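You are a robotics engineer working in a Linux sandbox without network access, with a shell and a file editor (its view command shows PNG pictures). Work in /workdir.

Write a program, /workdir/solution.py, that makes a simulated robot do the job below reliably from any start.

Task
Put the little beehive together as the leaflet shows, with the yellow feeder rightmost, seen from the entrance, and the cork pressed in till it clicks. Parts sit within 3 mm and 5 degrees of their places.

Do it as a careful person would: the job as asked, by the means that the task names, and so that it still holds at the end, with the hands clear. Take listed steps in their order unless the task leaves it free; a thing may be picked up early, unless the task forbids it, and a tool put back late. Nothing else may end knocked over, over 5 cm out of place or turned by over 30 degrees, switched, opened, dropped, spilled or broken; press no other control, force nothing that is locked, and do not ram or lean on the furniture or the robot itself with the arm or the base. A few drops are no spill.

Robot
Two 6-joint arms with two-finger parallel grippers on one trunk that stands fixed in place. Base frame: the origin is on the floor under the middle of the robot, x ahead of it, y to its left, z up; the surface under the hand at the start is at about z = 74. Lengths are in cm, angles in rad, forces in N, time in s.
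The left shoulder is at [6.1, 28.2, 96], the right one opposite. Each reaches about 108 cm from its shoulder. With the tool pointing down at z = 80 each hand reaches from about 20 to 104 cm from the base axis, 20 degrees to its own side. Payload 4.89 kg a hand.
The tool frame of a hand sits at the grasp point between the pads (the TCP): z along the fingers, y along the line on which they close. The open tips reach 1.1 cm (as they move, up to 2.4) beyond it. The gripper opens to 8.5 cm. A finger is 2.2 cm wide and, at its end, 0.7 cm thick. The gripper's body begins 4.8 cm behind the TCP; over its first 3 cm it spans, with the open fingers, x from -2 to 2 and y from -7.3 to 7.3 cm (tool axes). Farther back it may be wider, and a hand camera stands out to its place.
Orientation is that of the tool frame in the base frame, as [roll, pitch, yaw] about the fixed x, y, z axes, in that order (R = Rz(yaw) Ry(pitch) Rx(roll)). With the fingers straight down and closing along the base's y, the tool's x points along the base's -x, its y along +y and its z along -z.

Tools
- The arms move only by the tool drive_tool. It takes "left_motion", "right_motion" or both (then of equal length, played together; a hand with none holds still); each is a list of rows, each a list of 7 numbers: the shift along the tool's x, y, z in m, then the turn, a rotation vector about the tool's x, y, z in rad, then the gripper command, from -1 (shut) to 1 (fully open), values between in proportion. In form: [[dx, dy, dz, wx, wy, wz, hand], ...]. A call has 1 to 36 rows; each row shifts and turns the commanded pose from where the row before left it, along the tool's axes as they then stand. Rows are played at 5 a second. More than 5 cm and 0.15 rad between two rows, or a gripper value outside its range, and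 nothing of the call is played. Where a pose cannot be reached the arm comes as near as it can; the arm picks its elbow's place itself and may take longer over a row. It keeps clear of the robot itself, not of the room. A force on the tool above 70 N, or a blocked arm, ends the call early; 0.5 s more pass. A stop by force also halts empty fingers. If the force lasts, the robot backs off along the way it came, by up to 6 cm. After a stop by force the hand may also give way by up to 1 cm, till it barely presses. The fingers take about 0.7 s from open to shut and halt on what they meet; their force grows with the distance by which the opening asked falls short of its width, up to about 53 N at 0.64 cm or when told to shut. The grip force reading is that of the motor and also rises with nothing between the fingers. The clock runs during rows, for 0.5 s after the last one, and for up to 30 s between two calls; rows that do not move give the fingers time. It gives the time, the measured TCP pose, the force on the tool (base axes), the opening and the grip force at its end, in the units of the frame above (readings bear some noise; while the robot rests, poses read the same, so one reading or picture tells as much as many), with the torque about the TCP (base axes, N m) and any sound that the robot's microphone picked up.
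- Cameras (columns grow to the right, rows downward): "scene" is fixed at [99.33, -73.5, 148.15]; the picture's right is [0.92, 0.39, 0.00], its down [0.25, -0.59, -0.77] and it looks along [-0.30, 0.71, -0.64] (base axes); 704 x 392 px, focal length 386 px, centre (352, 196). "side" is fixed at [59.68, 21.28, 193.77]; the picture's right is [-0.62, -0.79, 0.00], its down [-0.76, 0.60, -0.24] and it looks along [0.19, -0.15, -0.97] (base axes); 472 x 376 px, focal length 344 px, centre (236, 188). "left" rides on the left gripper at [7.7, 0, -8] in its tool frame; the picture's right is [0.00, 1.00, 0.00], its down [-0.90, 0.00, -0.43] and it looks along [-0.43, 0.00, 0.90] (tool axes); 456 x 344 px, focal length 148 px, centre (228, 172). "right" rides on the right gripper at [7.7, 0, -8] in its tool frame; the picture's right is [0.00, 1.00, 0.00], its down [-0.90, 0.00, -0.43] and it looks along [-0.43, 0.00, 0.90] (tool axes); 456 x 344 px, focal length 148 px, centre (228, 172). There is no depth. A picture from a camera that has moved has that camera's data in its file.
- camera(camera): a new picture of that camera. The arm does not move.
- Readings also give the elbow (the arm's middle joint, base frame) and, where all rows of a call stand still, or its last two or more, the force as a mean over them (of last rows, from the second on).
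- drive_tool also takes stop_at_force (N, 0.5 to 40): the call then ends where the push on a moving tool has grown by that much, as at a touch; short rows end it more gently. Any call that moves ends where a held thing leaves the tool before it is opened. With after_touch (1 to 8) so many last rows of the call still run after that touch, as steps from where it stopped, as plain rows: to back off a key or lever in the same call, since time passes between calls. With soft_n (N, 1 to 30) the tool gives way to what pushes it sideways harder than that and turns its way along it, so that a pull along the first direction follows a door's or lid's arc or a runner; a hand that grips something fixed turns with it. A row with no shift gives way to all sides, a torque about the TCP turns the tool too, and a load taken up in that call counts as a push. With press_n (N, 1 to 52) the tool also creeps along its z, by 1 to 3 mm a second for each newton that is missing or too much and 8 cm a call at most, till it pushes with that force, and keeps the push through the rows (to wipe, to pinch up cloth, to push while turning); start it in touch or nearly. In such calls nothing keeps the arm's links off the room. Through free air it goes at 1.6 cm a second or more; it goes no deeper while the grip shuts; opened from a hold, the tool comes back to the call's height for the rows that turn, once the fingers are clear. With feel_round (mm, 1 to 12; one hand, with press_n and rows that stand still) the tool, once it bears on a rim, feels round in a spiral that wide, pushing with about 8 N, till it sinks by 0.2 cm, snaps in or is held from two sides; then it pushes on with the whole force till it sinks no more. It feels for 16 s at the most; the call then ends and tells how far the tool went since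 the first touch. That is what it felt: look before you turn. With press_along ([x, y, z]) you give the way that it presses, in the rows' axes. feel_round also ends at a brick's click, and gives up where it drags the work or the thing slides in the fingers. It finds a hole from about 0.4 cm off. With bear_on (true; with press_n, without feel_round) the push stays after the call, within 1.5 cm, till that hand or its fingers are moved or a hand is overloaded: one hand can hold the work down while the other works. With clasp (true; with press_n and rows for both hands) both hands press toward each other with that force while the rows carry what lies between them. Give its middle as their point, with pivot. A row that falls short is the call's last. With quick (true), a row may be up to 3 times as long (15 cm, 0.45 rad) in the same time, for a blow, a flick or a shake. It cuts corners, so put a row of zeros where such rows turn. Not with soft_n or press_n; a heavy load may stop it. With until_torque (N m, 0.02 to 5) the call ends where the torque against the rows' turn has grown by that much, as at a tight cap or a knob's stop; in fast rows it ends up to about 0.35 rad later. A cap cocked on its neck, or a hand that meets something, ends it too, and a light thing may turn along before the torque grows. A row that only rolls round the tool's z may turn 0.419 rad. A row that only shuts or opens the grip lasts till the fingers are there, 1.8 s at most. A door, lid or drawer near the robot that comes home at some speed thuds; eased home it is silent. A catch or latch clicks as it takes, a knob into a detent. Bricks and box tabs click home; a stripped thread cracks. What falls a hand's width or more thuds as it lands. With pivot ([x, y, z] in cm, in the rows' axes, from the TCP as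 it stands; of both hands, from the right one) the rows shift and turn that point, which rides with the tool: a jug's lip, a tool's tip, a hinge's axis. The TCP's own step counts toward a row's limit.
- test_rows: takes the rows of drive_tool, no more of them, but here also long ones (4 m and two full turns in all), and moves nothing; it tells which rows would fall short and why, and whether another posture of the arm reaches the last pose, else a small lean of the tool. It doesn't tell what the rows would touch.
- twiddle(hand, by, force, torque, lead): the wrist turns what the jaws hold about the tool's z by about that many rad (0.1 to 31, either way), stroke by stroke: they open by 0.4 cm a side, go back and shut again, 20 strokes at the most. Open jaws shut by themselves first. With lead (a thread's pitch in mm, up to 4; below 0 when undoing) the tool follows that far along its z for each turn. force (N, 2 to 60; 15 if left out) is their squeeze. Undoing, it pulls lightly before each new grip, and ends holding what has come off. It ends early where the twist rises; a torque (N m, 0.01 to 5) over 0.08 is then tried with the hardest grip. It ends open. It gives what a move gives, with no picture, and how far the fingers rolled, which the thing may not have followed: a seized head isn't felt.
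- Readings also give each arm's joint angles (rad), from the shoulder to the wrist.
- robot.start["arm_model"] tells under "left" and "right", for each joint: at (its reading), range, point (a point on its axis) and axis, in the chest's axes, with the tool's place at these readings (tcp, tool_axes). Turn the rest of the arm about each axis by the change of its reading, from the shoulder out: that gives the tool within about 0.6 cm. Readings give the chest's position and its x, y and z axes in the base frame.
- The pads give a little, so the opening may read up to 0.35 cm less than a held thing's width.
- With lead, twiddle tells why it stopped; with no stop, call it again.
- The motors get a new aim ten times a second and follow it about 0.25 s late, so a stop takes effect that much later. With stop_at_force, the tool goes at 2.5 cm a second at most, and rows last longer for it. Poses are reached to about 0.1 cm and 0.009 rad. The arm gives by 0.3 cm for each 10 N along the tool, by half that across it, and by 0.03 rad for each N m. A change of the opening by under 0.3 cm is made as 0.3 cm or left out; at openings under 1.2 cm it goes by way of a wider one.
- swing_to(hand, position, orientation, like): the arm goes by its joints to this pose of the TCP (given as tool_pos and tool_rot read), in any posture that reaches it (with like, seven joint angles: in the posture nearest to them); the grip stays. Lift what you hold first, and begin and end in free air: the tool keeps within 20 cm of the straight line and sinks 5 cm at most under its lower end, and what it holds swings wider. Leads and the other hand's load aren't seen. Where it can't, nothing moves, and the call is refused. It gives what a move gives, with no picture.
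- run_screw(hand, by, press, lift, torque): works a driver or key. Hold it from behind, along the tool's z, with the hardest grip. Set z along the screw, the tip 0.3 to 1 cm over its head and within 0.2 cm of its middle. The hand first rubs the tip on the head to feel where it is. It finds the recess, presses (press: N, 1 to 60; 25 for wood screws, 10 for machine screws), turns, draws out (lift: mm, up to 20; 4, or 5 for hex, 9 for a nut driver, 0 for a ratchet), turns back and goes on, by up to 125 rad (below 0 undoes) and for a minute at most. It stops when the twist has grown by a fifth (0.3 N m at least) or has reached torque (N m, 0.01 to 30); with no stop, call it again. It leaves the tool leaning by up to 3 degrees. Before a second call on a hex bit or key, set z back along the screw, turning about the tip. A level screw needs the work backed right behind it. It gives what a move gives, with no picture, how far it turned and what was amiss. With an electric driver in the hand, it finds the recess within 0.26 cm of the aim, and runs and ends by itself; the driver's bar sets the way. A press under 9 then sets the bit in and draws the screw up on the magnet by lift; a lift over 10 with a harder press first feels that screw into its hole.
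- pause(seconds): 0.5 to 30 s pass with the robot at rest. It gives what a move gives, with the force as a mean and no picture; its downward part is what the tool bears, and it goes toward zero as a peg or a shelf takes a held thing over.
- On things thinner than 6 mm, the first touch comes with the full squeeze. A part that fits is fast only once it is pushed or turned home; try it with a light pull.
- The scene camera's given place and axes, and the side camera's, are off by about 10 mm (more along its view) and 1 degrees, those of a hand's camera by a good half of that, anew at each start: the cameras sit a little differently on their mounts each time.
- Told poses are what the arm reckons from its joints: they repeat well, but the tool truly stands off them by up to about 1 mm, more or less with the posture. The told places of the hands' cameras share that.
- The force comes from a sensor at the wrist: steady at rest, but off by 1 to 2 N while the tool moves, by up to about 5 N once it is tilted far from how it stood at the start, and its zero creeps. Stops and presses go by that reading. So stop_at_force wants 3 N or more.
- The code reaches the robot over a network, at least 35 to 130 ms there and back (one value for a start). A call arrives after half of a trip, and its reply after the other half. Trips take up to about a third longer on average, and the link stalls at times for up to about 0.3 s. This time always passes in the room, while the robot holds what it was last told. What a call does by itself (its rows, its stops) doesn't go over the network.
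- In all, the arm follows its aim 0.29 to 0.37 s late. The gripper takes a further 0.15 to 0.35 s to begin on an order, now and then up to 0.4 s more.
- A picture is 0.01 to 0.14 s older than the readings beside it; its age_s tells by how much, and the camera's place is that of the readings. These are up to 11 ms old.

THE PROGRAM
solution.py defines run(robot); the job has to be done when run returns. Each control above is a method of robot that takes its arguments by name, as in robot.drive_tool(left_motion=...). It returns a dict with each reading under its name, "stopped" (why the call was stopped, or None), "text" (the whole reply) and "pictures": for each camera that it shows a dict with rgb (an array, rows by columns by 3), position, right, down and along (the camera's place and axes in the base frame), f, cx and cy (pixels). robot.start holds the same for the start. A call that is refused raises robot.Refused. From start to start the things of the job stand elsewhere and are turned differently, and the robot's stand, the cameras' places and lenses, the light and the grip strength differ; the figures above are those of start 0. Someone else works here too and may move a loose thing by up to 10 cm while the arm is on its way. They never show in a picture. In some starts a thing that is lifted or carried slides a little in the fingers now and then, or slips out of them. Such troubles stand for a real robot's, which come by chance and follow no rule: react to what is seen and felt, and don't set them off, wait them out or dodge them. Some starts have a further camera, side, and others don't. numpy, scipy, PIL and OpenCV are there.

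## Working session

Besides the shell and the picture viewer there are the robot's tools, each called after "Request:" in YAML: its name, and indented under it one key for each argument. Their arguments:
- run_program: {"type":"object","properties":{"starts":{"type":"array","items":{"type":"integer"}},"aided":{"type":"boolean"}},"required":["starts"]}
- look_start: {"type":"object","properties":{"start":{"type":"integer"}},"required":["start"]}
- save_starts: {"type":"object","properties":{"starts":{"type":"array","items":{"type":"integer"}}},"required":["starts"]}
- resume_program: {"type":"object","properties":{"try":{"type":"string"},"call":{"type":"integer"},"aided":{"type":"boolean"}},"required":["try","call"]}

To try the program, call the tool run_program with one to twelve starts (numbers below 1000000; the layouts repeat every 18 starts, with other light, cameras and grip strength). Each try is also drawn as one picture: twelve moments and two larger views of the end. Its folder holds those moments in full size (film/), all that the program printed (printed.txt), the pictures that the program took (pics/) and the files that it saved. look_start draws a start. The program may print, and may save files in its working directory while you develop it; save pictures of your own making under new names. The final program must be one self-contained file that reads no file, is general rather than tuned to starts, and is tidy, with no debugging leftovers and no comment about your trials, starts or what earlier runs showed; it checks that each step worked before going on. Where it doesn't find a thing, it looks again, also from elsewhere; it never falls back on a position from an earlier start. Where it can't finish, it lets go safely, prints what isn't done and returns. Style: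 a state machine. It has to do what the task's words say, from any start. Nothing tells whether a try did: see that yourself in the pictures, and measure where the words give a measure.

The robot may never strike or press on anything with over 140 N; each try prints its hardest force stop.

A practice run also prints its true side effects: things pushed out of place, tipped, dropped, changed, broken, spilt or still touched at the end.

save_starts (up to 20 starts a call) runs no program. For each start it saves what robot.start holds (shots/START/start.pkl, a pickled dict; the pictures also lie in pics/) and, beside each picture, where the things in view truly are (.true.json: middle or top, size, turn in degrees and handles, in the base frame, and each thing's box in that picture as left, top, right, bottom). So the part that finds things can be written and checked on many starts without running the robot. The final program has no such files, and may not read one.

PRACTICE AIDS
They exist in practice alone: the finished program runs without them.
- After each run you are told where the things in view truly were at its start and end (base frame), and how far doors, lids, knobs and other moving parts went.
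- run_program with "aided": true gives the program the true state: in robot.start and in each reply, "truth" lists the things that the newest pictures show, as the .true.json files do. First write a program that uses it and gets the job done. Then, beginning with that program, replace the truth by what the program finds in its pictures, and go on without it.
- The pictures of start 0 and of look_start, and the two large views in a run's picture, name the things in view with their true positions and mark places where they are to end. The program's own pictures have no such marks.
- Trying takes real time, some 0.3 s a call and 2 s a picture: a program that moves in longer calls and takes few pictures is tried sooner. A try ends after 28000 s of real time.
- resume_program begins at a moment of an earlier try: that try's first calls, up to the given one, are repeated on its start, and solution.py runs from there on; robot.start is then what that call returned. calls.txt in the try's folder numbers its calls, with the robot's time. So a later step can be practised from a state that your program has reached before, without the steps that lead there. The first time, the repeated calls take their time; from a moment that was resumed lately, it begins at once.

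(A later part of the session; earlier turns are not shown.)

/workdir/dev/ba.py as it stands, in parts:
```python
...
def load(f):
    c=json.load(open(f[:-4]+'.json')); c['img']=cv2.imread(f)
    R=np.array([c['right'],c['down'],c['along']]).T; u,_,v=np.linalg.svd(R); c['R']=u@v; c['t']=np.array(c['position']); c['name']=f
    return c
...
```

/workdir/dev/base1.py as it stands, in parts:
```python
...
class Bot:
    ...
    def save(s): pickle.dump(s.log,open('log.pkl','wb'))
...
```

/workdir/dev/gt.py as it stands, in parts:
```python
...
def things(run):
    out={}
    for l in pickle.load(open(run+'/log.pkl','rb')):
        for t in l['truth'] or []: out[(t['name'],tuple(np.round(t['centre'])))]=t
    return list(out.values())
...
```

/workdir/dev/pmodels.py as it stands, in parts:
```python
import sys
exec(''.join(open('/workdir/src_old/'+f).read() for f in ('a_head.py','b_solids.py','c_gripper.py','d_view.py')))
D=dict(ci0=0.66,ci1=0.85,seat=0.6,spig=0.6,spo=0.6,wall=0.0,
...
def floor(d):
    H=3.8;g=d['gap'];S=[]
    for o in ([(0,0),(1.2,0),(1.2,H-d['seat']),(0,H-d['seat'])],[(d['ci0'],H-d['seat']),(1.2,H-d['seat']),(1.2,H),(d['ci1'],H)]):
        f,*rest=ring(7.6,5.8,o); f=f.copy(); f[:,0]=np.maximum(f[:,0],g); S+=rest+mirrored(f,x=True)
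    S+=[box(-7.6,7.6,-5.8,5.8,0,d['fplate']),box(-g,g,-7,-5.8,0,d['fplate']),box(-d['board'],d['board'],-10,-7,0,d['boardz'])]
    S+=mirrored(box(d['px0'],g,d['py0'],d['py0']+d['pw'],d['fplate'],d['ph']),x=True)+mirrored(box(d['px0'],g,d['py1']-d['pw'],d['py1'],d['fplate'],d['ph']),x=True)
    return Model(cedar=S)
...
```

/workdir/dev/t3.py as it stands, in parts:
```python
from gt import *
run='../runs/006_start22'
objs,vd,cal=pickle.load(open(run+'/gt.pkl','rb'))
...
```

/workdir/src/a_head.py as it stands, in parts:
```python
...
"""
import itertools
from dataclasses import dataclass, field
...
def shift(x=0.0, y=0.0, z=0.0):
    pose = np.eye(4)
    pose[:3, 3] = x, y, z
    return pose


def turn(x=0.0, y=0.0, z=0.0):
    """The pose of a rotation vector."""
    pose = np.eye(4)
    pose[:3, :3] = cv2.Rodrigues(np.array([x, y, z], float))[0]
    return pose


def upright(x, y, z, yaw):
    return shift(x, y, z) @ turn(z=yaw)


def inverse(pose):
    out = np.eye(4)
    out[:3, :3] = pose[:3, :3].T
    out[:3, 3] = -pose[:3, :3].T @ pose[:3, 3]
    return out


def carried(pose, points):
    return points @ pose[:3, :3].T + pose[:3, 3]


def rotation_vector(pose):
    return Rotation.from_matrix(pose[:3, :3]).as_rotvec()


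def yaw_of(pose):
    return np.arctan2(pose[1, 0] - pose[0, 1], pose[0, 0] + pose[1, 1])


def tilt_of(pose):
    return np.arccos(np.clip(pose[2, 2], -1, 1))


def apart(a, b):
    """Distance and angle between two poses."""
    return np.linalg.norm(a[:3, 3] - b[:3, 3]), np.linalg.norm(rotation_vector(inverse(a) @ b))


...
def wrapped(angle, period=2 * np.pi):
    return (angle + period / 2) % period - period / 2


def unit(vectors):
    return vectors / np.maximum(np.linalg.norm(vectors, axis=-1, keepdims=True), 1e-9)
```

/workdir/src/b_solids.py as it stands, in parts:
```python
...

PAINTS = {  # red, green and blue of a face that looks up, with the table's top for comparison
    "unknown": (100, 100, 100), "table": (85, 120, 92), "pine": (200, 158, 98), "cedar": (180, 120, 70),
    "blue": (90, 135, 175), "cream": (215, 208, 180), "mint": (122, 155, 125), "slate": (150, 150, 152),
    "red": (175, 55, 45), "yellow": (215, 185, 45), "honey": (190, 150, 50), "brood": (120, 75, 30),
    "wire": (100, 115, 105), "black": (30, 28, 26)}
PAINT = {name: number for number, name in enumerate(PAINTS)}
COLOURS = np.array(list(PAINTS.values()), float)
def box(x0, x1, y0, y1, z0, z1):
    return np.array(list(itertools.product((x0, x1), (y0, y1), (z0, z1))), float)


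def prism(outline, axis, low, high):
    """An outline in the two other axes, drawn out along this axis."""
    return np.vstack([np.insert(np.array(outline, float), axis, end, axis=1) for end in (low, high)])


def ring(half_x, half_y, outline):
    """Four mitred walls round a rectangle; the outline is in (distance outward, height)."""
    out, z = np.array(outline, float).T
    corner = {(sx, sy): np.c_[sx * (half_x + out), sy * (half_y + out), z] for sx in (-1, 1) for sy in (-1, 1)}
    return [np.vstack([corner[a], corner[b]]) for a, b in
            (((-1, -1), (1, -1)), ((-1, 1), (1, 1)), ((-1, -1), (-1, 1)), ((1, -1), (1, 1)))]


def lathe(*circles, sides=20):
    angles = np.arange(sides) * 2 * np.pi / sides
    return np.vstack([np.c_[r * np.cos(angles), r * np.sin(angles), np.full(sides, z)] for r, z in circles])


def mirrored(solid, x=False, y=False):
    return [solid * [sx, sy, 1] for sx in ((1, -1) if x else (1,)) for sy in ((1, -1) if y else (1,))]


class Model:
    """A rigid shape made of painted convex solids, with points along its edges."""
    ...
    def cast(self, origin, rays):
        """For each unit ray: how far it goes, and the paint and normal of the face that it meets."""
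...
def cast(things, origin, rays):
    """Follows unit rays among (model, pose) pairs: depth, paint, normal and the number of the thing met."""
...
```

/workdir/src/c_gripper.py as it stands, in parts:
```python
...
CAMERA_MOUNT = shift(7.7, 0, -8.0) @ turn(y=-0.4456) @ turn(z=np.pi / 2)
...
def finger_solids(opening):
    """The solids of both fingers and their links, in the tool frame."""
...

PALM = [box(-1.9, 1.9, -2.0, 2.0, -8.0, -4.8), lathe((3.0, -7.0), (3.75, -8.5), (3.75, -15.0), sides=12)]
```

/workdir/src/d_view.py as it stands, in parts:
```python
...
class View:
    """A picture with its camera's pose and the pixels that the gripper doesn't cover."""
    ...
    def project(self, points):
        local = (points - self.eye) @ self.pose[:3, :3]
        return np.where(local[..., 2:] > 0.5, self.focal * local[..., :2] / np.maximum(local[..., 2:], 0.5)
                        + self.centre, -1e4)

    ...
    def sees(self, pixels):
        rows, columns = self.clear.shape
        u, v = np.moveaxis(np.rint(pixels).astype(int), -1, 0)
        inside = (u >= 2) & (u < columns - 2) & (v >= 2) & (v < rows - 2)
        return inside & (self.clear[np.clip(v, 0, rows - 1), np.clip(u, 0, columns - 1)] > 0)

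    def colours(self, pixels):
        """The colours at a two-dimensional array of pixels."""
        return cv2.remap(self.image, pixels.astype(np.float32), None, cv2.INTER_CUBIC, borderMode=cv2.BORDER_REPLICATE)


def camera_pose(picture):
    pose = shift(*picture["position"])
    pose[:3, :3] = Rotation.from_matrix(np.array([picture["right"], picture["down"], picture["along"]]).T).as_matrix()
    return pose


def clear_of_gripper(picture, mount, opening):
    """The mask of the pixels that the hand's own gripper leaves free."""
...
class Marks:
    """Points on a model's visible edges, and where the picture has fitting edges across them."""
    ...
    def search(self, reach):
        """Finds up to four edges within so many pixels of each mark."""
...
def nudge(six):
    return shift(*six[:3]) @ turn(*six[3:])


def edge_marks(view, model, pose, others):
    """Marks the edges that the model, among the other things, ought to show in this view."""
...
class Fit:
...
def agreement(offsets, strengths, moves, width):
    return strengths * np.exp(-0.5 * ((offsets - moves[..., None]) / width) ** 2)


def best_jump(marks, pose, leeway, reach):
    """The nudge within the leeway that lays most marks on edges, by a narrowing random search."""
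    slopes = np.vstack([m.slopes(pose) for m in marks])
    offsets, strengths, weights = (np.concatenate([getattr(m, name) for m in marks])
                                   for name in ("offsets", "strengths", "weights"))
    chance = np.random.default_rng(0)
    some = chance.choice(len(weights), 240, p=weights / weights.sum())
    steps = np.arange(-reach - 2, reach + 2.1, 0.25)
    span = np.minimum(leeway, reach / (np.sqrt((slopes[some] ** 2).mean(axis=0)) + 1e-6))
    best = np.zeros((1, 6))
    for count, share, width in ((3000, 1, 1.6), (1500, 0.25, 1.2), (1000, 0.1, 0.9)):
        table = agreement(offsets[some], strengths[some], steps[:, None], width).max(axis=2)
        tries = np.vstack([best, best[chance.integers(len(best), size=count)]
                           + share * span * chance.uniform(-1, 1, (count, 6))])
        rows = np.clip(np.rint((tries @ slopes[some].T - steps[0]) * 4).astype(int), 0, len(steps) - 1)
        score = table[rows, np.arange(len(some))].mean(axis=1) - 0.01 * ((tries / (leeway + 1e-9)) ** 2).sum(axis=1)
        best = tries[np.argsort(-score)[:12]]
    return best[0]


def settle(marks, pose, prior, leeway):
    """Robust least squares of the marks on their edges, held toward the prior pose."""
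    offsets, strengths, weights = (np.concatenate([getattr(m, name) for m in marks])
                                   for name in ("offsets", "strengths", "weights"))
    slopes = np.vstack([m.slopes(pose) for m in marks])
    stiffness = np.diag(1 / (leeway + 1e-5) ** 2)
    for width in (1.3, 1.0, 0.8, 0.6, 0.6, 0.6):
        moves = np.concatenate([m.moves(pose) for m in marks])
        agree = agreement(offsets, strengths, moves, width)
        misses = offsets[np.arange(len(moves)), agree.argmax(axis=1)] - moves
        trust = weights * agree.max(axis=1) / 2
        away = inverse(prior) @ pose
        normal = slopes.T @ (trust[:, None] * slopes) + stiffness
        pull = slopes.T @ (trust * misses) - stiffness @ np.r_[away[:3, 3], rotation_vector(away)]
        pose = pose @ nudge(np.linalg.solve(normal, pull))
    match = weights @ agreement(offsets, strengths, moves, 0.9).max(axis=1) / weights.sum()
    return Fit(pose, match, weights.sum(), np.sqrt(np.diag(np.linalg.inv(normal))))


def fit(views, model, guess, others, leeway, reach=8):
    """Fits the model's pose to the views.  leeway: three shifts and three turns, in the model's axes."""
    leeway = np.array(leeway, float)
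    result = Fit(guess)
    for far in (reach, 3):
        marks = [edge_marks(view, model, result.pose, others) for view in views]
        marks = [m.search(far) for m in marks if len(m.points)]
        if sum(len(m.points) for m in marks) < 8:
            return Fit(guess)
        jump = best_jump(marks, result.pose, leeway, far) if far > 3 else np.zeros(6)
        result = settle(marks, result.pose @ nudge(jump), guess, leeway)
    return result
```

```bash
cd /workdir/src && python3 - <<'E'
s=open('b_solids.py').read()
a=s.index('PAINTS = {');b=s.index('PAINT = {name')
s=s[:a]+'''PAINTS = {  # red, green and blue of a face that looks up
    "unknown": (100, 100, 100), "green": (97, 117, 93), "pine": (238, 205, 145), "cedar": (212, 150, 88),
    "blue": (120, 162, 190), "white": (225, 221, 203), "mint": (135, 158, 122), "slate": (173, 173, 167),
    "red": (212, 90, 72), "yellow": (240, 215, 80), "honey": (250, 205, 90), "brood": (122, 72, 20),
    "wire": (101, 103, 91), "black": (45, 42, 38)}
'''+s[b:]
open('b_solids.py','w').write(s)

s=open('c_gripper.py').read()
s=s[:s.index('PALM = [')]+'''PALM = [box(-1.9, 1.9, -2.0, 2.0, -8.0, -4.8), lathe((3.0, -7.0), (3.75, -8.5), (3.75, -15.0), sides=12)]
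FITTINGS = [box(-5.3, -3.5, -1.5, 1.5, -12.0, -8.3), carried(CAMERA_MOUNT, box(-1.9, 1.9, -1.9, 1.9, -2.8, 0.6)),
            box(3.5, 8.0, -0.6, 0.6, -12.5, -10.0)]
FINGER_OUTLINE = np.array([  # straight stretches of the open gripper's outline on one side, as its camera sees it
    [(-1.013, -4.241, -2.593), (-1.047, -4.260, 0.424)], [(-0.707, -4.266, 0.940), (0.627, -4.240, 0.897)],
    [(0.736, -5.566, -0.521), (0.729, -5.585, -2.323)], [(1.231, -7.379, -4.156), (1.231, -7.230, -5.346)],
    [(0.718, -6.153, -3.268), (0.723, -6.649, -3.453)], [(1.043, -0.813, -4.984), (1.053, -1.401, -4.988)],
    [(1.040, -0.123, -5.161), (1.040, -0.627, -5.025)], [(0.764, -1.686, -5.114), (0.765, -1.975, -5.251)],
    [(0.799, -2.038, -5.313), (0.744, -2.274, -5.485)], [(1.760, -3.851, -5.793), (1.776, -3.373, -6.350)]])


@functools.cache
def gripper(opening):
    return Model(black=finger_solids(opening) + PALM + FITTINGS)
'''
open('c_gripper.py','w').write(s)
s=open('a_head.py').read().replace('import itertools','import functools\nimport itertools')
open('a_head.py','w').write(s)

s=open('d_view.py').read()
a=s.index('def best_jump');b=s.index('def settle')
s=s[:a]+'''def best_jump(marks, pose, leeway, reach):
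    """The nudge within the leeway that lays most marks on edges, by a narrowing random search."""
    slopes = np.vstack([m.slopes(pose) for m in marks])
    offsets, strengths, weights = (np.concatenate([getattr(m, name) for m in marks])
                                   for name in ("offsets", "strengths", "weights"))
    chance = np.random.default_rng(0)
    some = chance.choice(len(weights), 200, p=weights / weights.sum())
    steps = np.arange(-reach - 2, reach + 2.1, 0.25)
    span = np.minimum(leeway, reach / (np.sqrt((slopes[some] ** 2).mean(axis=0)) + 1e-6))
    best = np.zeros((1, 6))
    for count, share in ((2500, 1), (1200, 0.3), (800, 0.1)):
        table = agreement(offsets[some], strengths[some], steps[:, None], 0.8 + share * reach / 8).max(axis=2)
        tries = np.vstack([best, best[chance.integers(len(best), size=count)]
                           + share * span * chance.uniform(-1, 1, (count, 6))])
        rows = np.clip(np.rint((tries @ slopes[some].T - steps[0]) * 4).astype(int), 0, len(steps) - 1)
        score = table[rows, np.arange(len(some))].mean(axis=1) - 0.01 * ((tries / (leeway + 1e-9)) ** 2).sum(axis=1)
        best = tries[np.argsort(-score)[:12]]
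    return best[0]


'''+s[b:]
s=s[:s.index('def fit(')]+'''def align(mark, guess, leeway, reaches):
    """Lays the marks that mark(pose) gives on the pictures' edges, searching ever fewer pixels round them."""
    leeway = np.array(leeway, float)
    result = Fit(guess)
    for reach in reaches:
        marks = [m.search(reach) for m in mark(result.pose) if len(m.points)]
        if sum(len(m.points) for m in marks) < 8:
            return Fit(guess)
        jump = best_jump(marks, result.pose, leeway, reach) if reach > 3 else np.zeros(6)
        result = settle(marks, result.pose @ nudge(jump), guess, leeway)
    return result


def fit(views, model, guess, others, leeway, reaches=(8, 3)):
    """Fits the model's pose to the views.  leeway: three shifts and three turns, in the model's axes."""
    return align(lambda pose: [edge_marks(view, model, pose, others) for view in views], guess, leeway, reaches)


def mount_error(pictures):
    """How a hand's camera sits off its told place, from the outline of the open gripper in its pictures."""
    view = View(dict(pictures[0], rgb=np.mean([picture["rgb"] for picture in pictures], axis=0)), np.eye(4))
    lines = carried(inverse(CAMERA_MOUNT), np.vstack([FINGER_OUTLINE, FINGER_OUTLINE[:, ::-1] * [1, -1, 1]]))
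    runs = np.repeat(lines[:, 1] - lines[:, 0], 8, axis=0)
    points = np.repeat(lines[:, 0], 8, axis=0) + runs * np.tile(np.arange(0.5, 8) / 8, len(lines))[:, None]

    def mark(pose):
        pixels = view.project(carried(pose, points))
        normals = unit(view.project(carried(pose, points + 0.01 * runs)) - pixels) @ [[0, 1], [-1, 0]]
        return [Marks(view, points, pixels, normals, np.full(len(points), 4.0), unit(np.ones_like(points)))]

    found = align(mark, np.eye(4), (1.3, 1.3, 1.6, 0.02, 0.02, 0.02), (36, 14, 5, 2, 2))
    return inverse(found.pose), found.match
'''
open('d_view.py','w').write(s)
E
cat > e_parts.py <<'E'


# ---------------------------------------------------------------------------------------- parts
# A part's frame has its origin in the middle of its underside and x along the hive's long side.
# The entrance looks toward -y, so that +x is to the right for one who stands before it.

TABLE_HEIGHT = 74.0
TABLE = (Model(green=[box(30, 150, -100, 100, -3, 0)]), shift(z=TABLE_HEIGHT))
SPIGOT = 0.55           # how deep a tier sits in the collar of the one below
SLOT_PITCH = 3.5
LUG_DEPTH = 0.8         # from a box's rim down to the tops of its frames


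def wall(*outline):
    return ring(7.6, 5.8, outline)


def collar(height):
    return wall((0.58, height - SPIGOT), (1.2, height - SPIGOT), (1.2, height), (0.81, height))


def lining(height):
    return wall((0, 0), (0.58, 0), (0.58, height - SPIGOT), (0, height - SPIGOT))


def cladding(height):
    return wall((0.58, 0.5), (1.2, 0.5), (1.2, height - SPIGOT), (0.58, height - SPIGOT)) + collar(height)


def notched_rails(pitch, end, bottom, ledge):
    """Two rails along x, each with five teeth between which four frames hang."""
    solids = mirrored(box(-end, end, 5.1, 5.8, bottom, ledge), y=True)
    for middle in pitch * np.arange(-2, 3):
        corners = np.array([(sign * (pitch / 2 - notch) + middle, z) for sign in (-1, 1)
                            for notch, z in ((0.92, ledge), (1.48, ledge + 1.02))])
        corners[np.abs(corners[:, 0]) > 2 * pitch, 0] = np.sign(middle) * end
        solids += mirrored(prism(corners, 1, 5.1, 5.8), y=True)
    return solids


def floor_model():
    solids = [box(-7.6, 7.6, -5.8, 5.8, 0, 1.2), box(-3.6, 3.6, -7, -5.8, 0, 1.2), box(-5, 5, -10, -7, 0, 1.2)]
    for front, *rest in (wall((0, 0), (1.2, 0), (1.2, 3.8 - SPIGOT), (0, 3.8 - SPIGOT)), collar(3.8)):
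        solids += rest + mirrored(np.maximum(front, [3.6, -np.inf, -np.inf]), x=True)
    for y in (-7.45, -5.7):
        solids += mirrored(box(2.05, 3.6, y, y + 0.35, 1.2, 1.8), x=True)
    return Model(cedar=solids)


def box_model(height, paint):
    return Model(pine=lining(height) + notched_rails(SLOT_PITCH, 7.6, height - 3, height - 2),
                 **{paint: cladding(height)})


def frame_model(height, paint, comb):
    bars = [box(-0.9, 0.9, -5.7, 5.7, height - 1.2, height), box(-0.9, 0.9, -4.7, 4.7, 0, 0.4)]
    bars += mirrored(box(-0.9, 0.9, 4.3, 4.7, 0.4, height - 1.2), y=True)
    return Model(**{paint: bars, comb: [box(-0.77, 0.77, -4.3, 4.3, 0.4, height - 1.2)]})


def feeder_model():
    return Model(yellow=ring(0.65, 4.4, [(0, 0), (0.25, 0), (0.25, 9.8), (0, 9.8)]) + [box(-0.65, 0.65, -4.4, 4.4, 0, 0.4)]
                 + mirrored(box(-0.9, 0.9, 4.65, 5.7, 8.6, 9.8), y=True))


def cover_model():
    circle = np.array([(np.cos(angle), np.sin(angle)) for angle in np.arange(17) * np.pi / 8])
    rim = circle / np.abs(circle).max(axis=1, keepdims=True) * [7.6, 5.8]
    plate = [prism(np.vstack([1.1 * circle[k:k + 2], rim[k:k + 2]]), 2, 0.3, 1.0) for k in range(16)]
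    return Model(cedar=plate, pine=lining(3.0), mint=cladding(3.0))


def roof_model():
    slope = prism([(0, 3.71), (0.86, 3.71), (9.6, 1.29), (9.55, 0.97), (0, 3.39)], 1, -7.6, 7.6)
    return Model(slate=mirrored(slope, x=True), cedar=[box(-0.88, 0.88, -7.55, 7.55, 3.7, 5.4)],
                 white=[prism([(-8.8, 0.5), (8.8, 0.5), (8.8, 1.15), (0, 3.39), (-8.8, 1.15)], 1, -7, 7)],
                 pine=[box(-8.18, 8.18, -6.38, 6.38, 0, 0.5)])


def rack_model(ledge):
    return Model(cedar=[box(-8.77, 8.77, -6.38, 6.38, 0, 0.8)] + notched_rails(4.3, 8.77, 0.8, ledge)
                 + mirrored(box(-8.77, 8.77, 5.8, 6.38, 0.8, ledge + 0.57), y=True))


@dataclass(frozen=True)
class Pinch:
    """A place where the fingers can take a part from above."""
    x: float
    y: float
    bottom: float       # the height to which the finger tips go down
    heading: float      # of the line on which they close
    width: float
    openings: tuple     # for going down over it, the preferred one first


def wall_pinches(height, depth, railed=False):
    ends = [Pinch(side * 8.2, y, height - depth, 0, 1.2, (3.0, 2.0)) for side in (-1, 1) for y in (-3.3, 0, 3.3)]
    width = 1.9 if railed else 1.2
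    return ends + [Pinch(x, side * (7 - width / 2), height - depth, np.pi / 2, width, (width + 1.8, width + 0.8))
                   for side in (-1, 1) for x in (-3.5, 0, 3.5)]


def bar_pinches(height):
    return [Pinch(0, y, height - 1.7, 0, 1.8, (3.0, 2.5)) for y in (-2.5, 0, 2.5)]


@dataclass(eq=False)
class Kind:
    name: str
    model: Model
    pinches: list = ()
    symmetry: int = 2       # in how many ways, turned about the vertical, it looks the same
    levels: tuple = (0.0,)  # how far above the table it may stand or hang


FLOOR = Kind("floor", floor_model(), [p for p in wall_pinches(3.8, 2.2) if p.y > -6], symmetry=1)
BLOCK = Kind("entrance block", Model(red=[box(-3.5, 3.5, -0.6, 0.6, 0.7, 1.95)]
                                     + mirrored(box(1.2, 3.5, -0.6, 0.6, 0, 0.7), x=True)),
             [Pinch(0, 0, 0.75, np.pi / 2, 1.2, (3.0, 2.0))])
DEEP_BOX = Kind("deep box", box_model(11.6, "blue"), wall_pinches(11.6, 2.9, railed=True))
DEEP_FRAME = Kind("deep frame", frame_model(9.8, "cedar", "brood"), bar_pinches(9.8), levels=(0.0, 0.8, 1.6))
FEEDER = Kind("feeder", feeder_model(), bar_pinches(9.8), levels=(0.0, 0.8, 1.6))
EXCLUDER = Kind("queen excluder", Model(pine=lining(3.0) + cladding(3.0), wire=[box(-7.6, 7.6, -5.8, 5.8, 0.2, 0.58)]),
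                wall_pinches(3.0, 2.0))
SHALLOW_BOX = Kind("shallow box", box_model(8.4, "white"), wall_pinches(8.4, 2.9, railed=True))
SHALLOW_FRAME = Kind("shallow frame", frame_model(6.6, "pine", "honey"), bar_pinches(6.6), levels=(0.0, 0.8, 1.6))
COVER = Kind("inner cover", cover_model(), wall_pinches(3.0, 1.7))
CORK = Kind("cork", Model(pine=[lathe((1.5, 2.1), (1.5, 0.95)), lathe((1.06, 0.95), (0.97, 0))]),
            [Pinch(0, 0, 1.1, heading, 3.0, (5.0, 4.0)) for heading in np.arange(4) * np.pi / 4], symmetry=12)
ROOF = Kind("roof", roof_model(), [Pinch(0, y, 3.9, 0, 1.8, (3.6,)) for y in (-3, 0, 3)])
DEEP_RACK = Kind("deep rack", rack_model(10.2))
SHALLOW_RACK = Kind("shallow rack", rack_model(7.0))
LEAFLET = Kind("leaflet", Model(white=[prism([(0, 0), (0.3, 0), (15.8, 25.7), (15.5, 25.7)], 1, -21, 21)]), symmetry=1)
E
cat > f_search.py <<'E'


# --------------------------------------------------------------------------------------- search

CELL = 0.4
WORK_AREA = (52.0, 120.0, -72.0, 78.0)


def likeness(colours, paint, shade=1.0):
    """From 0 to 1: how well colours fit a paint on a face that gets this share of the light from above."""
    difference = np.log((colours + 8) / (COLOURS[paint] * shade + 8), dtype=np.float32)
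    level = difference.mean(axis=-1)
    hue = ((difference - level[..., None]) ** 2).sum(axis=-1)
    return np.exp(-0.5 * (hue / 0.15 ** 2 + level ** 2 / 0.33 ** 2))


def paint_map(views, paint, height, area):
    """For each cell of a level plane: how much it looks like the paint, as a mean over the views."""
    x0, x1, y0, y1 = area
    x, y = np.meshgrid(np.arange(x0, x1, CELL), np.arange(y0, y1, CELL), indexing="ij")
    cells = np.dstack([x, y, np.full_like(x, height)])
    total, weights = np.zeros_like(x), np.full_like(x, 1e-3)
    for view in views:
        pixels = view.project(cells)
        steepness = ((view.eye[2] - height) / np.linalg.norm(cells - view.eye, axis=2)) ** 3
        weight = view.sees(pixels) * np.maximum(steepness, 0)
        total += weight * likeness(view.colours(pixels), paint)
        weights += weight
    return np.float32(total / weights)


def top_pattern(model, rest):
    """The resting model from above, in layers: paint, height, points on the layer and points just round it."""
    span = np.arange(-model.radius - 1.5, model.radius + 1.5, 0.2)
    middle = carried(rest, model.middle)
    grid = np.dstack(np.meshgrid(span + middle[0], span + middle[1], indexing="ij"))
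    eye = middle + [0.03, 0.03, 400]
    rays = unit(np.c_[grid.reshape(-1, 2), np.full(len(span) ** 2, middle[2])] - eye)
    depth, paint, _, _ = cast([(model, rest)], eye, rays)
    paint, height = paint.reshape(grid.shape[:2]), (eye[2] + rays[:, 2] * depth).reshape(grid.shape[:2])
    step = np.floor(np.minimum(height.max() - height, 99) / 0.7)
    layers = []
    for each, level in {(p, s) for p, s in zip(paint[step < 7], step[step < 7])}:
        inside = (paint == each) & (step == level)
        gap = cv2.distanceTransform(np.uint8(~inside), cv2.DIST_L2, 3) * 0.2
        outside = (gap > 0.3) & (gap < 0.9) & ((paint != each) | (step > level + 4))
        if outside.sum() > 12 and inside.sum() > 12:
            layers.append((each, np.median(height[inside]), grid[inside], grid[outside]))
    return layers


def likely_poses(views, kind, rest, area, count):
    """The poses on the table, best first, at which the part's pattern from above shows in the views."""
    layers, chance = top_pattern(kind.model, rest), np.random.default_rng(0)
    margin = int(np.abs(np.vstack([layer[3] for layer in layers])).max() * 1.5 / CELL) + 1
    wide = np.array(area) + np.array([-1, 1, -1, 1]) * margin * CELL
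    probes = []
    for paint, height, inside, outside in layers:
        seen = paint_map(views, paint, TABLE_HEIGHT + height, wide)
        share = round(70 * len(outside) / sum(len(layer[3]) for layer in layers))
        probes += [(seen, point) for point in chance.choice(inside, share)]
        probes += [(-seen, point) for point in chance.choice(outside, share)]
    rows, columns = np.array(probes[0][0].shape) - 2 * margin
    period = 2 * np.pi / (kind.symmetry if tilt_of(rest) < 0.1 else 1)
    yaws = np.linspace(0, period, int(period * kind.model.radius / 0.7) + 1, endpoint=False)
    scores = np.zeros((len(yaws), rows, columns), np.float32)
    for score, yaw in zip(scores, yaws):
        corners = np.rint(np.array([point for _, point in probes]) @ turn(z=yaw)[:2, :2].T / CELL).astype(int) + margin
        for (seen, _), (row, column) in zip(probes, corners):
            score += seen[row:row + rows, column:column + columns]
    found = []
    for _ in range(count):
        best, row, column = np.unravel_index(scores.argmax(), scores.shape)
        pose = upright(area[0] + row * CELL, area[2] + column * CELL, TABLE_HEIGHT, yaws[best]) @ rest
        found.append((2 * scores.max() / len(probes), pose))
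        alike = np.abs(wrapped(yaws - yaws[best], period)) < 0.6
        scores[alike, max(row - 6, 0):row + 7, max(column - 6, 0):column + 7] = -np.inf
    return found


def paint_match(views, model, pose, others):
    """How well the colours fit, over the pixels in which the model should show among the other things."""
    inner = carried(pose, np.random.default_rng(0).uniform(model.low, model.high, (250, 3)))
    fits = [np.zeros(1)]
    for view in views:
        pixels = view.project(inner)
        pixels = pixels[view.sees(pixels)]
        _, paint, normal, met = cast([(model, pose)] + others, view.eye, view.rays(pixels))
        own = met == 0
        if own.any():
            shade = 0.55 + 0.45 * np.maximum(normal[own, 2:], 0)
            fits.append(likeness(view.colours(pixels[None, own])[0], paint[own], shade))
    return np.concatenate(fits).mean()


def best_views(views, model, pose, count=3):
    """The views that show most of the model."""
    points = carried(pose, model.points[::7])
    return sorted(views, key=lambda view: -view.sees(view.project(points)).mean() ** 2
                  * (view.eye[2] - pose[2, 3]) / np.linalg.norm(view.eye - pose[:3, 3]) ** 2)[:count]
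E
cd ../dev && cat > lib.py <<'E'
import glob,json,pickle,sys,time
from PIL import Image
exec(''.join(open(f).read() for f in sorted(glob.glob('/workdir/src/[a-z]_*.py'))))
np.set_printoptions(precision=3,suppress=True,linewidth=170)
def picture(f):
    c=json.load(open(f[:-4]+'.json'));c['rgb']=np.array(Image.open(f).convert('RGB'));return c
def six(T): return np.r_[T[:3,3],rotation_vector(T)]
def tile(ims,cols):
    rows=[ims[i:i+cols] for i in range(0,len(ims),cols)]
    W=max(sum(i.shape[1] for i in r) for r in rows);out=[]
    for r in rows:
        h=max(i.shape[0] for i in r);o=np.zeros((h,W,3),'u1');x=0
        for i in r:o[:i.shape[0],x:x+i.shape[1]]=i;x+=i.shape[1]
        out.append(o)
    return np.vstack(out)
def draw(v,things,which=None,S=2,crop=None,pad=10,maxw=800):
    which=range(len(things)) if which is None else which
    P=np.vstack([carried(things[i][1],things[i][0].points) for i in which]);d=np.linalg.norm(P-v.eye,axis=1)
    P=P[cast(things,v.eye,unit(P-v.eye))[0]>d-.03];uv=v.project(P);uv=uv[v.sees(uv)]
    lo,hi=(np.zeros(2,int),np.array(v.image.shape[1::-1])) if not crop or not len(uv) else (np.maximum(uv.min(0)-pad,0).astype(int),np.minimum(uv.max(0)+pad,v.image.shape[1::-1]).astype(int))
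    S=min(S,maxw/max(hi-lo));im=np.clip(cv2.resize(v.image[lo[1]:hi[1],lo[0]:hi[0]],None,fx=S,fy=S,interpolation=cv2.INTER_CUBIC),0,255).astype('u1')
    for p in (uv-lo+.5)*S-.5: cv2.circle(im,tuple(int(round(x)) for x in p),int(S>2.5),(255,0,255),-1)
    return im
KINDS={'hive floor':FLOOR,'entrance block':BLOCK,'deep hive box':DEEP_BOX,'deep frame':DEEP_FRAME,'frame feeder':FEEDER,'queen excluder':EXCLUDER,'shallow hive box':SHALLOW_BOX,'shallow frame':SHALLOW_FRAME,'inner cover':COVER,'cork bung':CORK,'hive roof':ROOF,'deep rack':DEEP_RACK}
def survey(run,n=7):
    V=[]
    for h in('left','right'):
        P=[picture(f) for f in sorted(glob.glob(run+f'/pics/*_{h}.png'))][:n];X,m=mount_error(P);c=clear_of_gripper(P[0],CAMERA_MOUNT@X,8.5)
        V+=[View(p,camera_pose(p)@X,c) for p in P]
    return V
E
cat > t5.py <<'E'
import time;t=time.time()
from lib import *
print('load',time.time()-t)
for run in sorted(glob.glob('../runs/006_*')):
    cal=pickle.load(open(run+'/gt.pkl','rb'))[2]
    for h in('left','right'):
        P=[picture(f) for f in sorted(glob.glob(run+f'/pics/*_{h}.png'))];t=time.time();X,m=mount_error(P[:5]);t=time.time()-t;X1,m1=mount_error(P[:1])
        print(run[-2:],h,six(X)-cal[h],round(m,2),round(t,2),six(X1)-six(X),round(m1,2))
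E
export OMP_NUM_THREADS=1 OPENBLAS_NUM_THREADS=1; python3 t5.py
```

```text
load 0.6188528537750244
19 left [-0.015  0.052  0.017  0.001  0.001  0.002] 0.98 0.06 [ 0.005  0.005 -0.001  0.    -0.     0.   ] 0.96
19 right [-0.036 -0.041  0.013 -0.001  0.002 -0.001] 0.99 0.06 [ 0.    -0.013  0.014 -0.002 -0.     0.   ] 0.98
20 left [ 0.004  0.07  -0.043 -0.    -0.001  0.001] 0.99 0.06 [ 0.001  0.004 -0.     0.    -0.001 -0.   ] 0.98
20 right [ 0.002 -0.063 -0.028 -0.002 -0.001  0.   ] 0.97 0.05 [-0.001 -0.009  0.011 -0.001  0.     0.   ] 0.96
21 left [-0.028  0.022 -0.028  0.     0.001  0.001] 0.77 0.05 [ 0.     0.011 -0.007  0.002  0.     0.   ] 0.74
21 right [-0.001 -0.055  0.045 -0.002  0.     0.001] 0.99 0.06 [-0.007  0.009  0.001  0.001  0.    -0.   ] 0.98
22 left [-0.023  0.062  0.032  0.002 -0.     0.001] 0.98 0.05 [-0.007  0.004  0.001  0.     0.001 -0.   ] 0.93
22 right [-0.013 -0.041  0.031  0.001  0.001 -0.001] 0.85 0.05 [-0.001  0.002 -0.     0.     0.     0.   ] 0.84
23 left [-0.032  0.071 -0.04   0.001 -0.001  0.001] 0.98 0.05 [-0.001  0.008 -0.001  0.001  0.     0.   ] 0.94
23 right [ 0.058  0.029 -0.001 -0.001  0.001 -0.001] 0.95 0.06 [ 0.001 -0.001  0.003 -0.     0.     0.001] 0.94
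24 left [ 0.086  0.179 -0.101  0.008 -0.007  0.002] 0.98 0.05 [-0.007 -0.001  0.001 -0.     0.001  0.   ] 0.94
24 right [ 0.004  0.019  0.006 -0.001 -0.001  0.002] 0.98 0.05 [-0.002  0.004  0.001  0.     0.     0.   ] 0.97
25 left [-0.203 -0.589 -0.482 -0.01   0.003  0.   ] 0.99 0.05 [-0.    -0.004  0.004 -0.001 -0.    -0.   ] 0.96
25 right [-0.003 -0.075 -0.013 -0.002 -0.001 -0.001] 0.98 0.05 [ 0.002  0.004 -0.001  0.001 -0.    -0.   ] 0.98
27 left [-0.03   0.039 -0.015 -0.    -0.001 -0.001] 0.93 0.05 [-0.001  0.001  0.001 -0.    -0.    -0.   ] 0.91
27 right [ 0.027 -0.033 -0.037 -0.002  0.    -0.001] 0.96 0.05 [ 0.    -0.006  0.012 -0.001 -0.    -0.   ] 0.92
28 left [ 0.012  0.071 -0.082  0.     0.001  0.007] 0.94 0.05 [ 0.003 -0.008  0.008 -0.001 -0.001  0.   ] 0.92
28 right [ 0.016 -0.044  0.099 -0.001  0.     0.001] 0.88 0.06 [ 0.01   0.002  0.     0.    -0.001  0.001] 0.87
29 left [-0.048  0.022 -0.008  0.001  0.    -0.001] 0.97 0.06 [ 0.002  0.003 -0.001  0.    -0.     0.   ] 0.95
29 right [ 0.021 -0.024  0.049 -0.    -0.001 -0.002] 0.95 0.06 [-0.001 -0.005  0.005 -0.001  0.     0.   ] 0.94
32 left [-0.     0.048 -0.021  0.001 -0.001  0.001] 0.98 0.05 [-0.009  0.001  0.001  0.     0.001 -0.   ] 0.93
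32 right [-0.001  0.001  0.039 -0.001 -0.    -0.001] 0.98 0.05 [ 0.     0.     0.005 -0.    -0.     0.   ] 0.98
33 left [-0.016  0.06  -0.089  0.001  0.001  0.001] 0.92 0.05 [-0.005  0.003 -0.003  0.     0.    -0.   ] 0.89
33 right [ 0.017 -0.076 -0.013 -0.003  0.    -0.002] 0.96 0.06 [ 0.005 -0.009  0.01  -0.002 -0.     0.001] 0.94
```

```bash
cd /workdir/dev && cat > t6.py <<'E'
from lib import *
def truths(run):
    out={}
    for l in pickle.load(open(run+'/log.pkl','rb')):
        for t in l['truth'] or []: out[(t['name'],tuple(np.round(t['centre'])))]=t
    return list(out.values())
def tpose(t):
    T=upright(*t['centre'][:2],t['centre'][2]-t['size'][2]/2,np.radians(t['yaw']))
    return T@shift(y=1.5) if t['name']=='hive floor' else T
if __name__=='__main__':
  for run in sorted(glob.glob('../runs/006_*'))[int(sys.argv[1])::int(sys.argv[2])]:
    V=survey(run);V=[v for i,v in enumerate(V) if i%7 not in(2,5)];T=truths(run);t0=time.time();print(run[-2:])
    for k in (DEEP_BOX,ROOF,SHALLOW_BOX,EXCLUDER,COVER,FLOOR,FEEDER,DEEP_RACK,SHALLOW_RACK,DEEP_FRAME,SHALLOW_FRAME,BLOCK,CORK):
        tr=[tpose(t) for t in T if KINDS[t['name']] is k];n=max(len(tr),1)
        C=sorted([c for z in k.levels for c in likely_poses(V,k,shift(z=z),WORK_AREA,n+2)],key=lambda c:-c[0]);out=[];seen=[]
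        for s,p in C:
            if any(apart(p,q)[0]<2.5 and abs(wrapped(yaw_of(p)-yaw_of(q),2*np.pi/k.symmetry))<.4 for q in seen) or len(seen)>=n+2: continue
            seen.append(p);B=best_views(V,k.model,p);f=fit(B,k.model,p,[TABLE],(1,1,1 if len(k.levels)>1 else .2,.03,.03,.12));pm=paint_match(B,k.model,f.pose,[TABLE])
            e=min([np.linalg.norm((f.pose-q)[:3,3])+(abs(wrapped(yaw_of(f.pose)-yaw_of(q),2*np.pi/k.symmetry))>.1 and k is not CORK)*9 for q in tr]+[99])
            out.append(f"{s:.2f}/{f.match:.2f}/{pm:.2f}"+(f"*{e:.2f}" if e<1.5 else f"@{f.pose[0,3]:.0f},{f.pose[1,3]:.0f}" if not tr else ''))
        print('  ',k.name,*out)
    print(time.time()-t0)
E
export OMP_NUM_THREADS=1 OPENBLAS_NUM_THREADS=1; python3 t6.py 0 8 > g0.txt & python3 t6.py 4 7 > g1.txt; wait; cat g0.txt g1.txt
```

```text
19
   deep box 0.29/0.74/0.58*0.17 0.20/0.38/0.45 0.20/0.38/0.52*1.13
   roof 0.63/0.94/0.86*0.06 0.43/0.55/0.79 0.38/0.54/0.73
   shallow box 0.41/0.78/0.38*0.06 0.28/0.46/0.34*1.17 0.28/0.41/0.35
   queen excluder 0.60/0.78/0.68*0.12 0.36/0.43/0.45 0.34/0.33/0.42
   inner cover 0.45/0.73/0.72*0.14 0.31/0.42/0.54 0.26/0.35/0.56
   floor 0.57/0.84/0.74*0.09 0.52/0.67/0.71 0.48/0.33/0.67
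   feeder 0.20/0.56/0.16*0.64 0.15/0.50/0.15*1.11 0.15/0.11/0.07
   deep rack 0.33/0.37/0.27@78,40 0.31/0.38/0.29@71,41 0.29/0.11/0.25@61,43
   shallow rack 0.40/0.66/0.38@75,-40 0.34/0.48/0.32@79,-41 0.29/0.25/0.15@109,-44
   deep frame 0.73/0.58/0.47*0.28 0.73/0.43/0.43 0.73/0.42/0.62*0.85 0.65/0.52/0.47*1.01 0.64/0.42/0.58
   shallow frame 0.67/0.52/0.51*0.93 0.64/0.79/0.64*0.12 0.59/0.82/0.72*0.04 0.54/0.48/0.52*1.04 0.52/0.57/0.56 0.48/0.72/0.67*0.22
   entrance block 0.61/0.92/0.70*0.03 0.37/0.50/0.44 0.26/0.49/0.38
   cork 0.75/0.93/0.82*0.14 0.38/0.29/0.45 0.37/0.34/0.54
9.902110576629639
28
   deep box 0.28/0.62/0.57*0.41 0.17/0.25/0.39 0.15/0.25/0.42
   roof 0.54/0.92/0.83*0.11 0.36/0.51/0.69 0.33/0.57/0.70
   shallow box 0.30/0.78/0.46*0.05 0.21/0.31/0.34 0.19/0.39/0.37
   queen excluder 0.48/0.77/0.63*0.27 0.26/0.45/0.44 0.26/0.44/0.46
   inner cover 0.40/0.63/0.69*0.19 0.27/0.38/0.59 0.26/0.38/0.52
   floor 0.60/0.85/0.67*0.11 0.54/0.68/0.63 0.46/0.43/0.71
   feeder 0.14/0.29/0.08 0.10/0.31/0.11 0.09/0.23/0.07
   deep rack 0.29/0.36/0.31@75,38 0.24/0.56/0.30@72,38 0.24/0.30/0.26@79,38
   shallow rack 0.35/0.74/0.44@72,-35 0.33/0.44/0.38@67,-35 0.30/0.41/0.38@76,-35
   deep frame 0.58/0.55/0.45*0.96 0.52/0.46/0.41*0.56 0.52/0.55/0.43*0.70 0.47/0.42/0.36*0.68 0.40/0.32/0.26
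   shallow frame 0.88/0.76/0.63*0.20 0.75/0.63/0.43*0.09 0.72/0.65/0.54*0.20 0.59/0.43/0.43 0.58/0.45/0.46 0.58/0.56/0.47
   entrance block 0.10/0.90/0.12*0.15 0.07/0.53/0.08 0.05/0.48/0.07
   cork 0.62/0.86/0.67*0.19 0.38/0.32/0.45 0.37/0.28/0.39
9.646732330322266
23
   deep box 0.27/0.78/0.49*0.12 0.18/0.41/0.42 0.16/0.41/0.45
   roof 0.68/0.91/0.88*0.13 0.47/0.65/0.83*1.40 0.38/0.54/0.79
   shallow box 0.39/0.82/0.46*0.13 0.32/0.46/0.35 0.28/0.43/0.35
   queen excluder 0.53/0.81/0.57*0.07 0.32/0.54/0.44 0.31/0.43/0.33
   inner cover 0.42/0.80/0.74*0.20 0.29/0.41/0.60 0.26/0.40/0.59
   floor 0.46/0.87/0.67*0.11 0.44/0.72/0.63 0.39/0.37/0.62
   feeder 0.14/0.66/0.11*0.37 0.09/0.48/0.11 0.08/0.32/0.07
   deep rack 0.30/0.18/0.17@63,21 0.29/0.68/0.32@74,25 0.29/0.44/0.31@77,26
   shallow rack 0.41/0.70/0.36@72,-46 0.37/0.48/0.34@76,-46 0.35/0.21/0.09@72,-57
   deep frame 0.77/0.68/0.45*0.24 0.76/0.58/0.63*0.29 0.76/0.62/0.34*0.25 0.61/0.51/0.52*1.47 0.60/0.63/0.44*0.83
   shallow frame 0.74/0.73/0.69*0.19 0.73/0.70/0.52*0.38 0.72/0.90/0.68*0.10 0.59/0.62/0.48 0.59/0.65/0.58 0.56/0.49/0.50
   entrance block 0.58/0.94/0.47*0.31 0.33/0.58/0.36 0.20/0.52/0.29
   cork 0.78/0.89/0.82*0.11 0.44/0.32/0.52 0.39/0.22/0.49
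10.041917324066162
33
   deep box 0.15/0.65/0.61*0.25 0.15/0.18/0.12 0.13/0.16/0.10
   roof 0.64/0.90/0.88*0.14 0.41/0.58/0.83 0.38/0.53/0.75
   shallow box 0.42/0.63/0.34*0.10 0.30/0.31/0.32 0.27/0.36/0.29
   queen excluder 0.55/0.79/0.61*0.13 0.36/0.45/0.49 0.34/0.48/0.54*1.04
   inner cover 0.45/0.70/0.74*0.13 0.30/0.44/0.63 0.26/0.30/0.41
   floor 0.48/0.75/0.59*0.09 0.44/0.56/0.56 0.42/0.25/0.55
   feeder 0.31/0.54/0.15*0.20 0.20/0.28/0.11 0.16/0.36/0.13
   deep rack 0.25/0.20/0.18@71,31 0.25/0.18/0.05@66,-18 0.24/0.36/0.24@71,38
   shallow rack 0.39/0.58/0.28@73,-36 0.35/0.35/0.24@69,-36 0.35/0.23/0.14@80,-21
   deep frame 0.76/0.45/0.47*1.22 0.74/0.53/0.47*0.41 0.70/0.51/0.40*0.36 0.66/0.43/0.45 0.60/0.40/0.37
   shallow frame 0.77/0.52/0.52*0.18 0.75/0.59/0.67*0.32 0.68/0.69/0.70*0.17 0.68/0.63/0.53*0.20 0.60/0.46/0.60 0.59/0.46/0.56
   entrance block 0.70/0.92/0.74*0.19 0.43/0.44/0.42 0.29/0.50/0.49
   cork 0.83/0.91/0.89*0.11 0.37/0.22/0.42 0.33/0.37/0.41
9.569912910461426
```

```bash
cd /workdir/dev && cat > t7.py <<'E'
from t6 import *
ims=[]
for r in ('28','19','23','22'):
    run='../runs/006_start'+r;V=survey(run);objs=pickle.load(open(run+'/gt.pkl','rb'))[0];th=[(KINDS[n].model,T) for n,T in objs]
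    for nm in ('entrance block','frame feeder'):
        i=[o[0] for o in objs].index(nm)
        for v in best_views(V,*th[i],2):
            a=draw(v,th,[i],S=6,crop=1,pad=6,maxw=380);ims.append(a)
            if nm[0]=='e': print(r,v.colours(v.project(carried(th[i][1],np.array([[[x,0,1.95] for x in(-2,0,2)]]))))[0].mean(0))
Image.fromarray(tile(ims,4)).save('a.png')
E
python3 t7.py
```

```text
28 [254.839 163.716 148.702]
28 [243.31  143.929 128.695]
19 [254.196 115.045  93.159]
19 [253.123 102.113  82.136]
23 [197.09   74.953  61.245]
23 [183.404  67.74   51.613]
22 [213.612  92.359  78.08 ]
22 [196.55   85.637  68.982]
```

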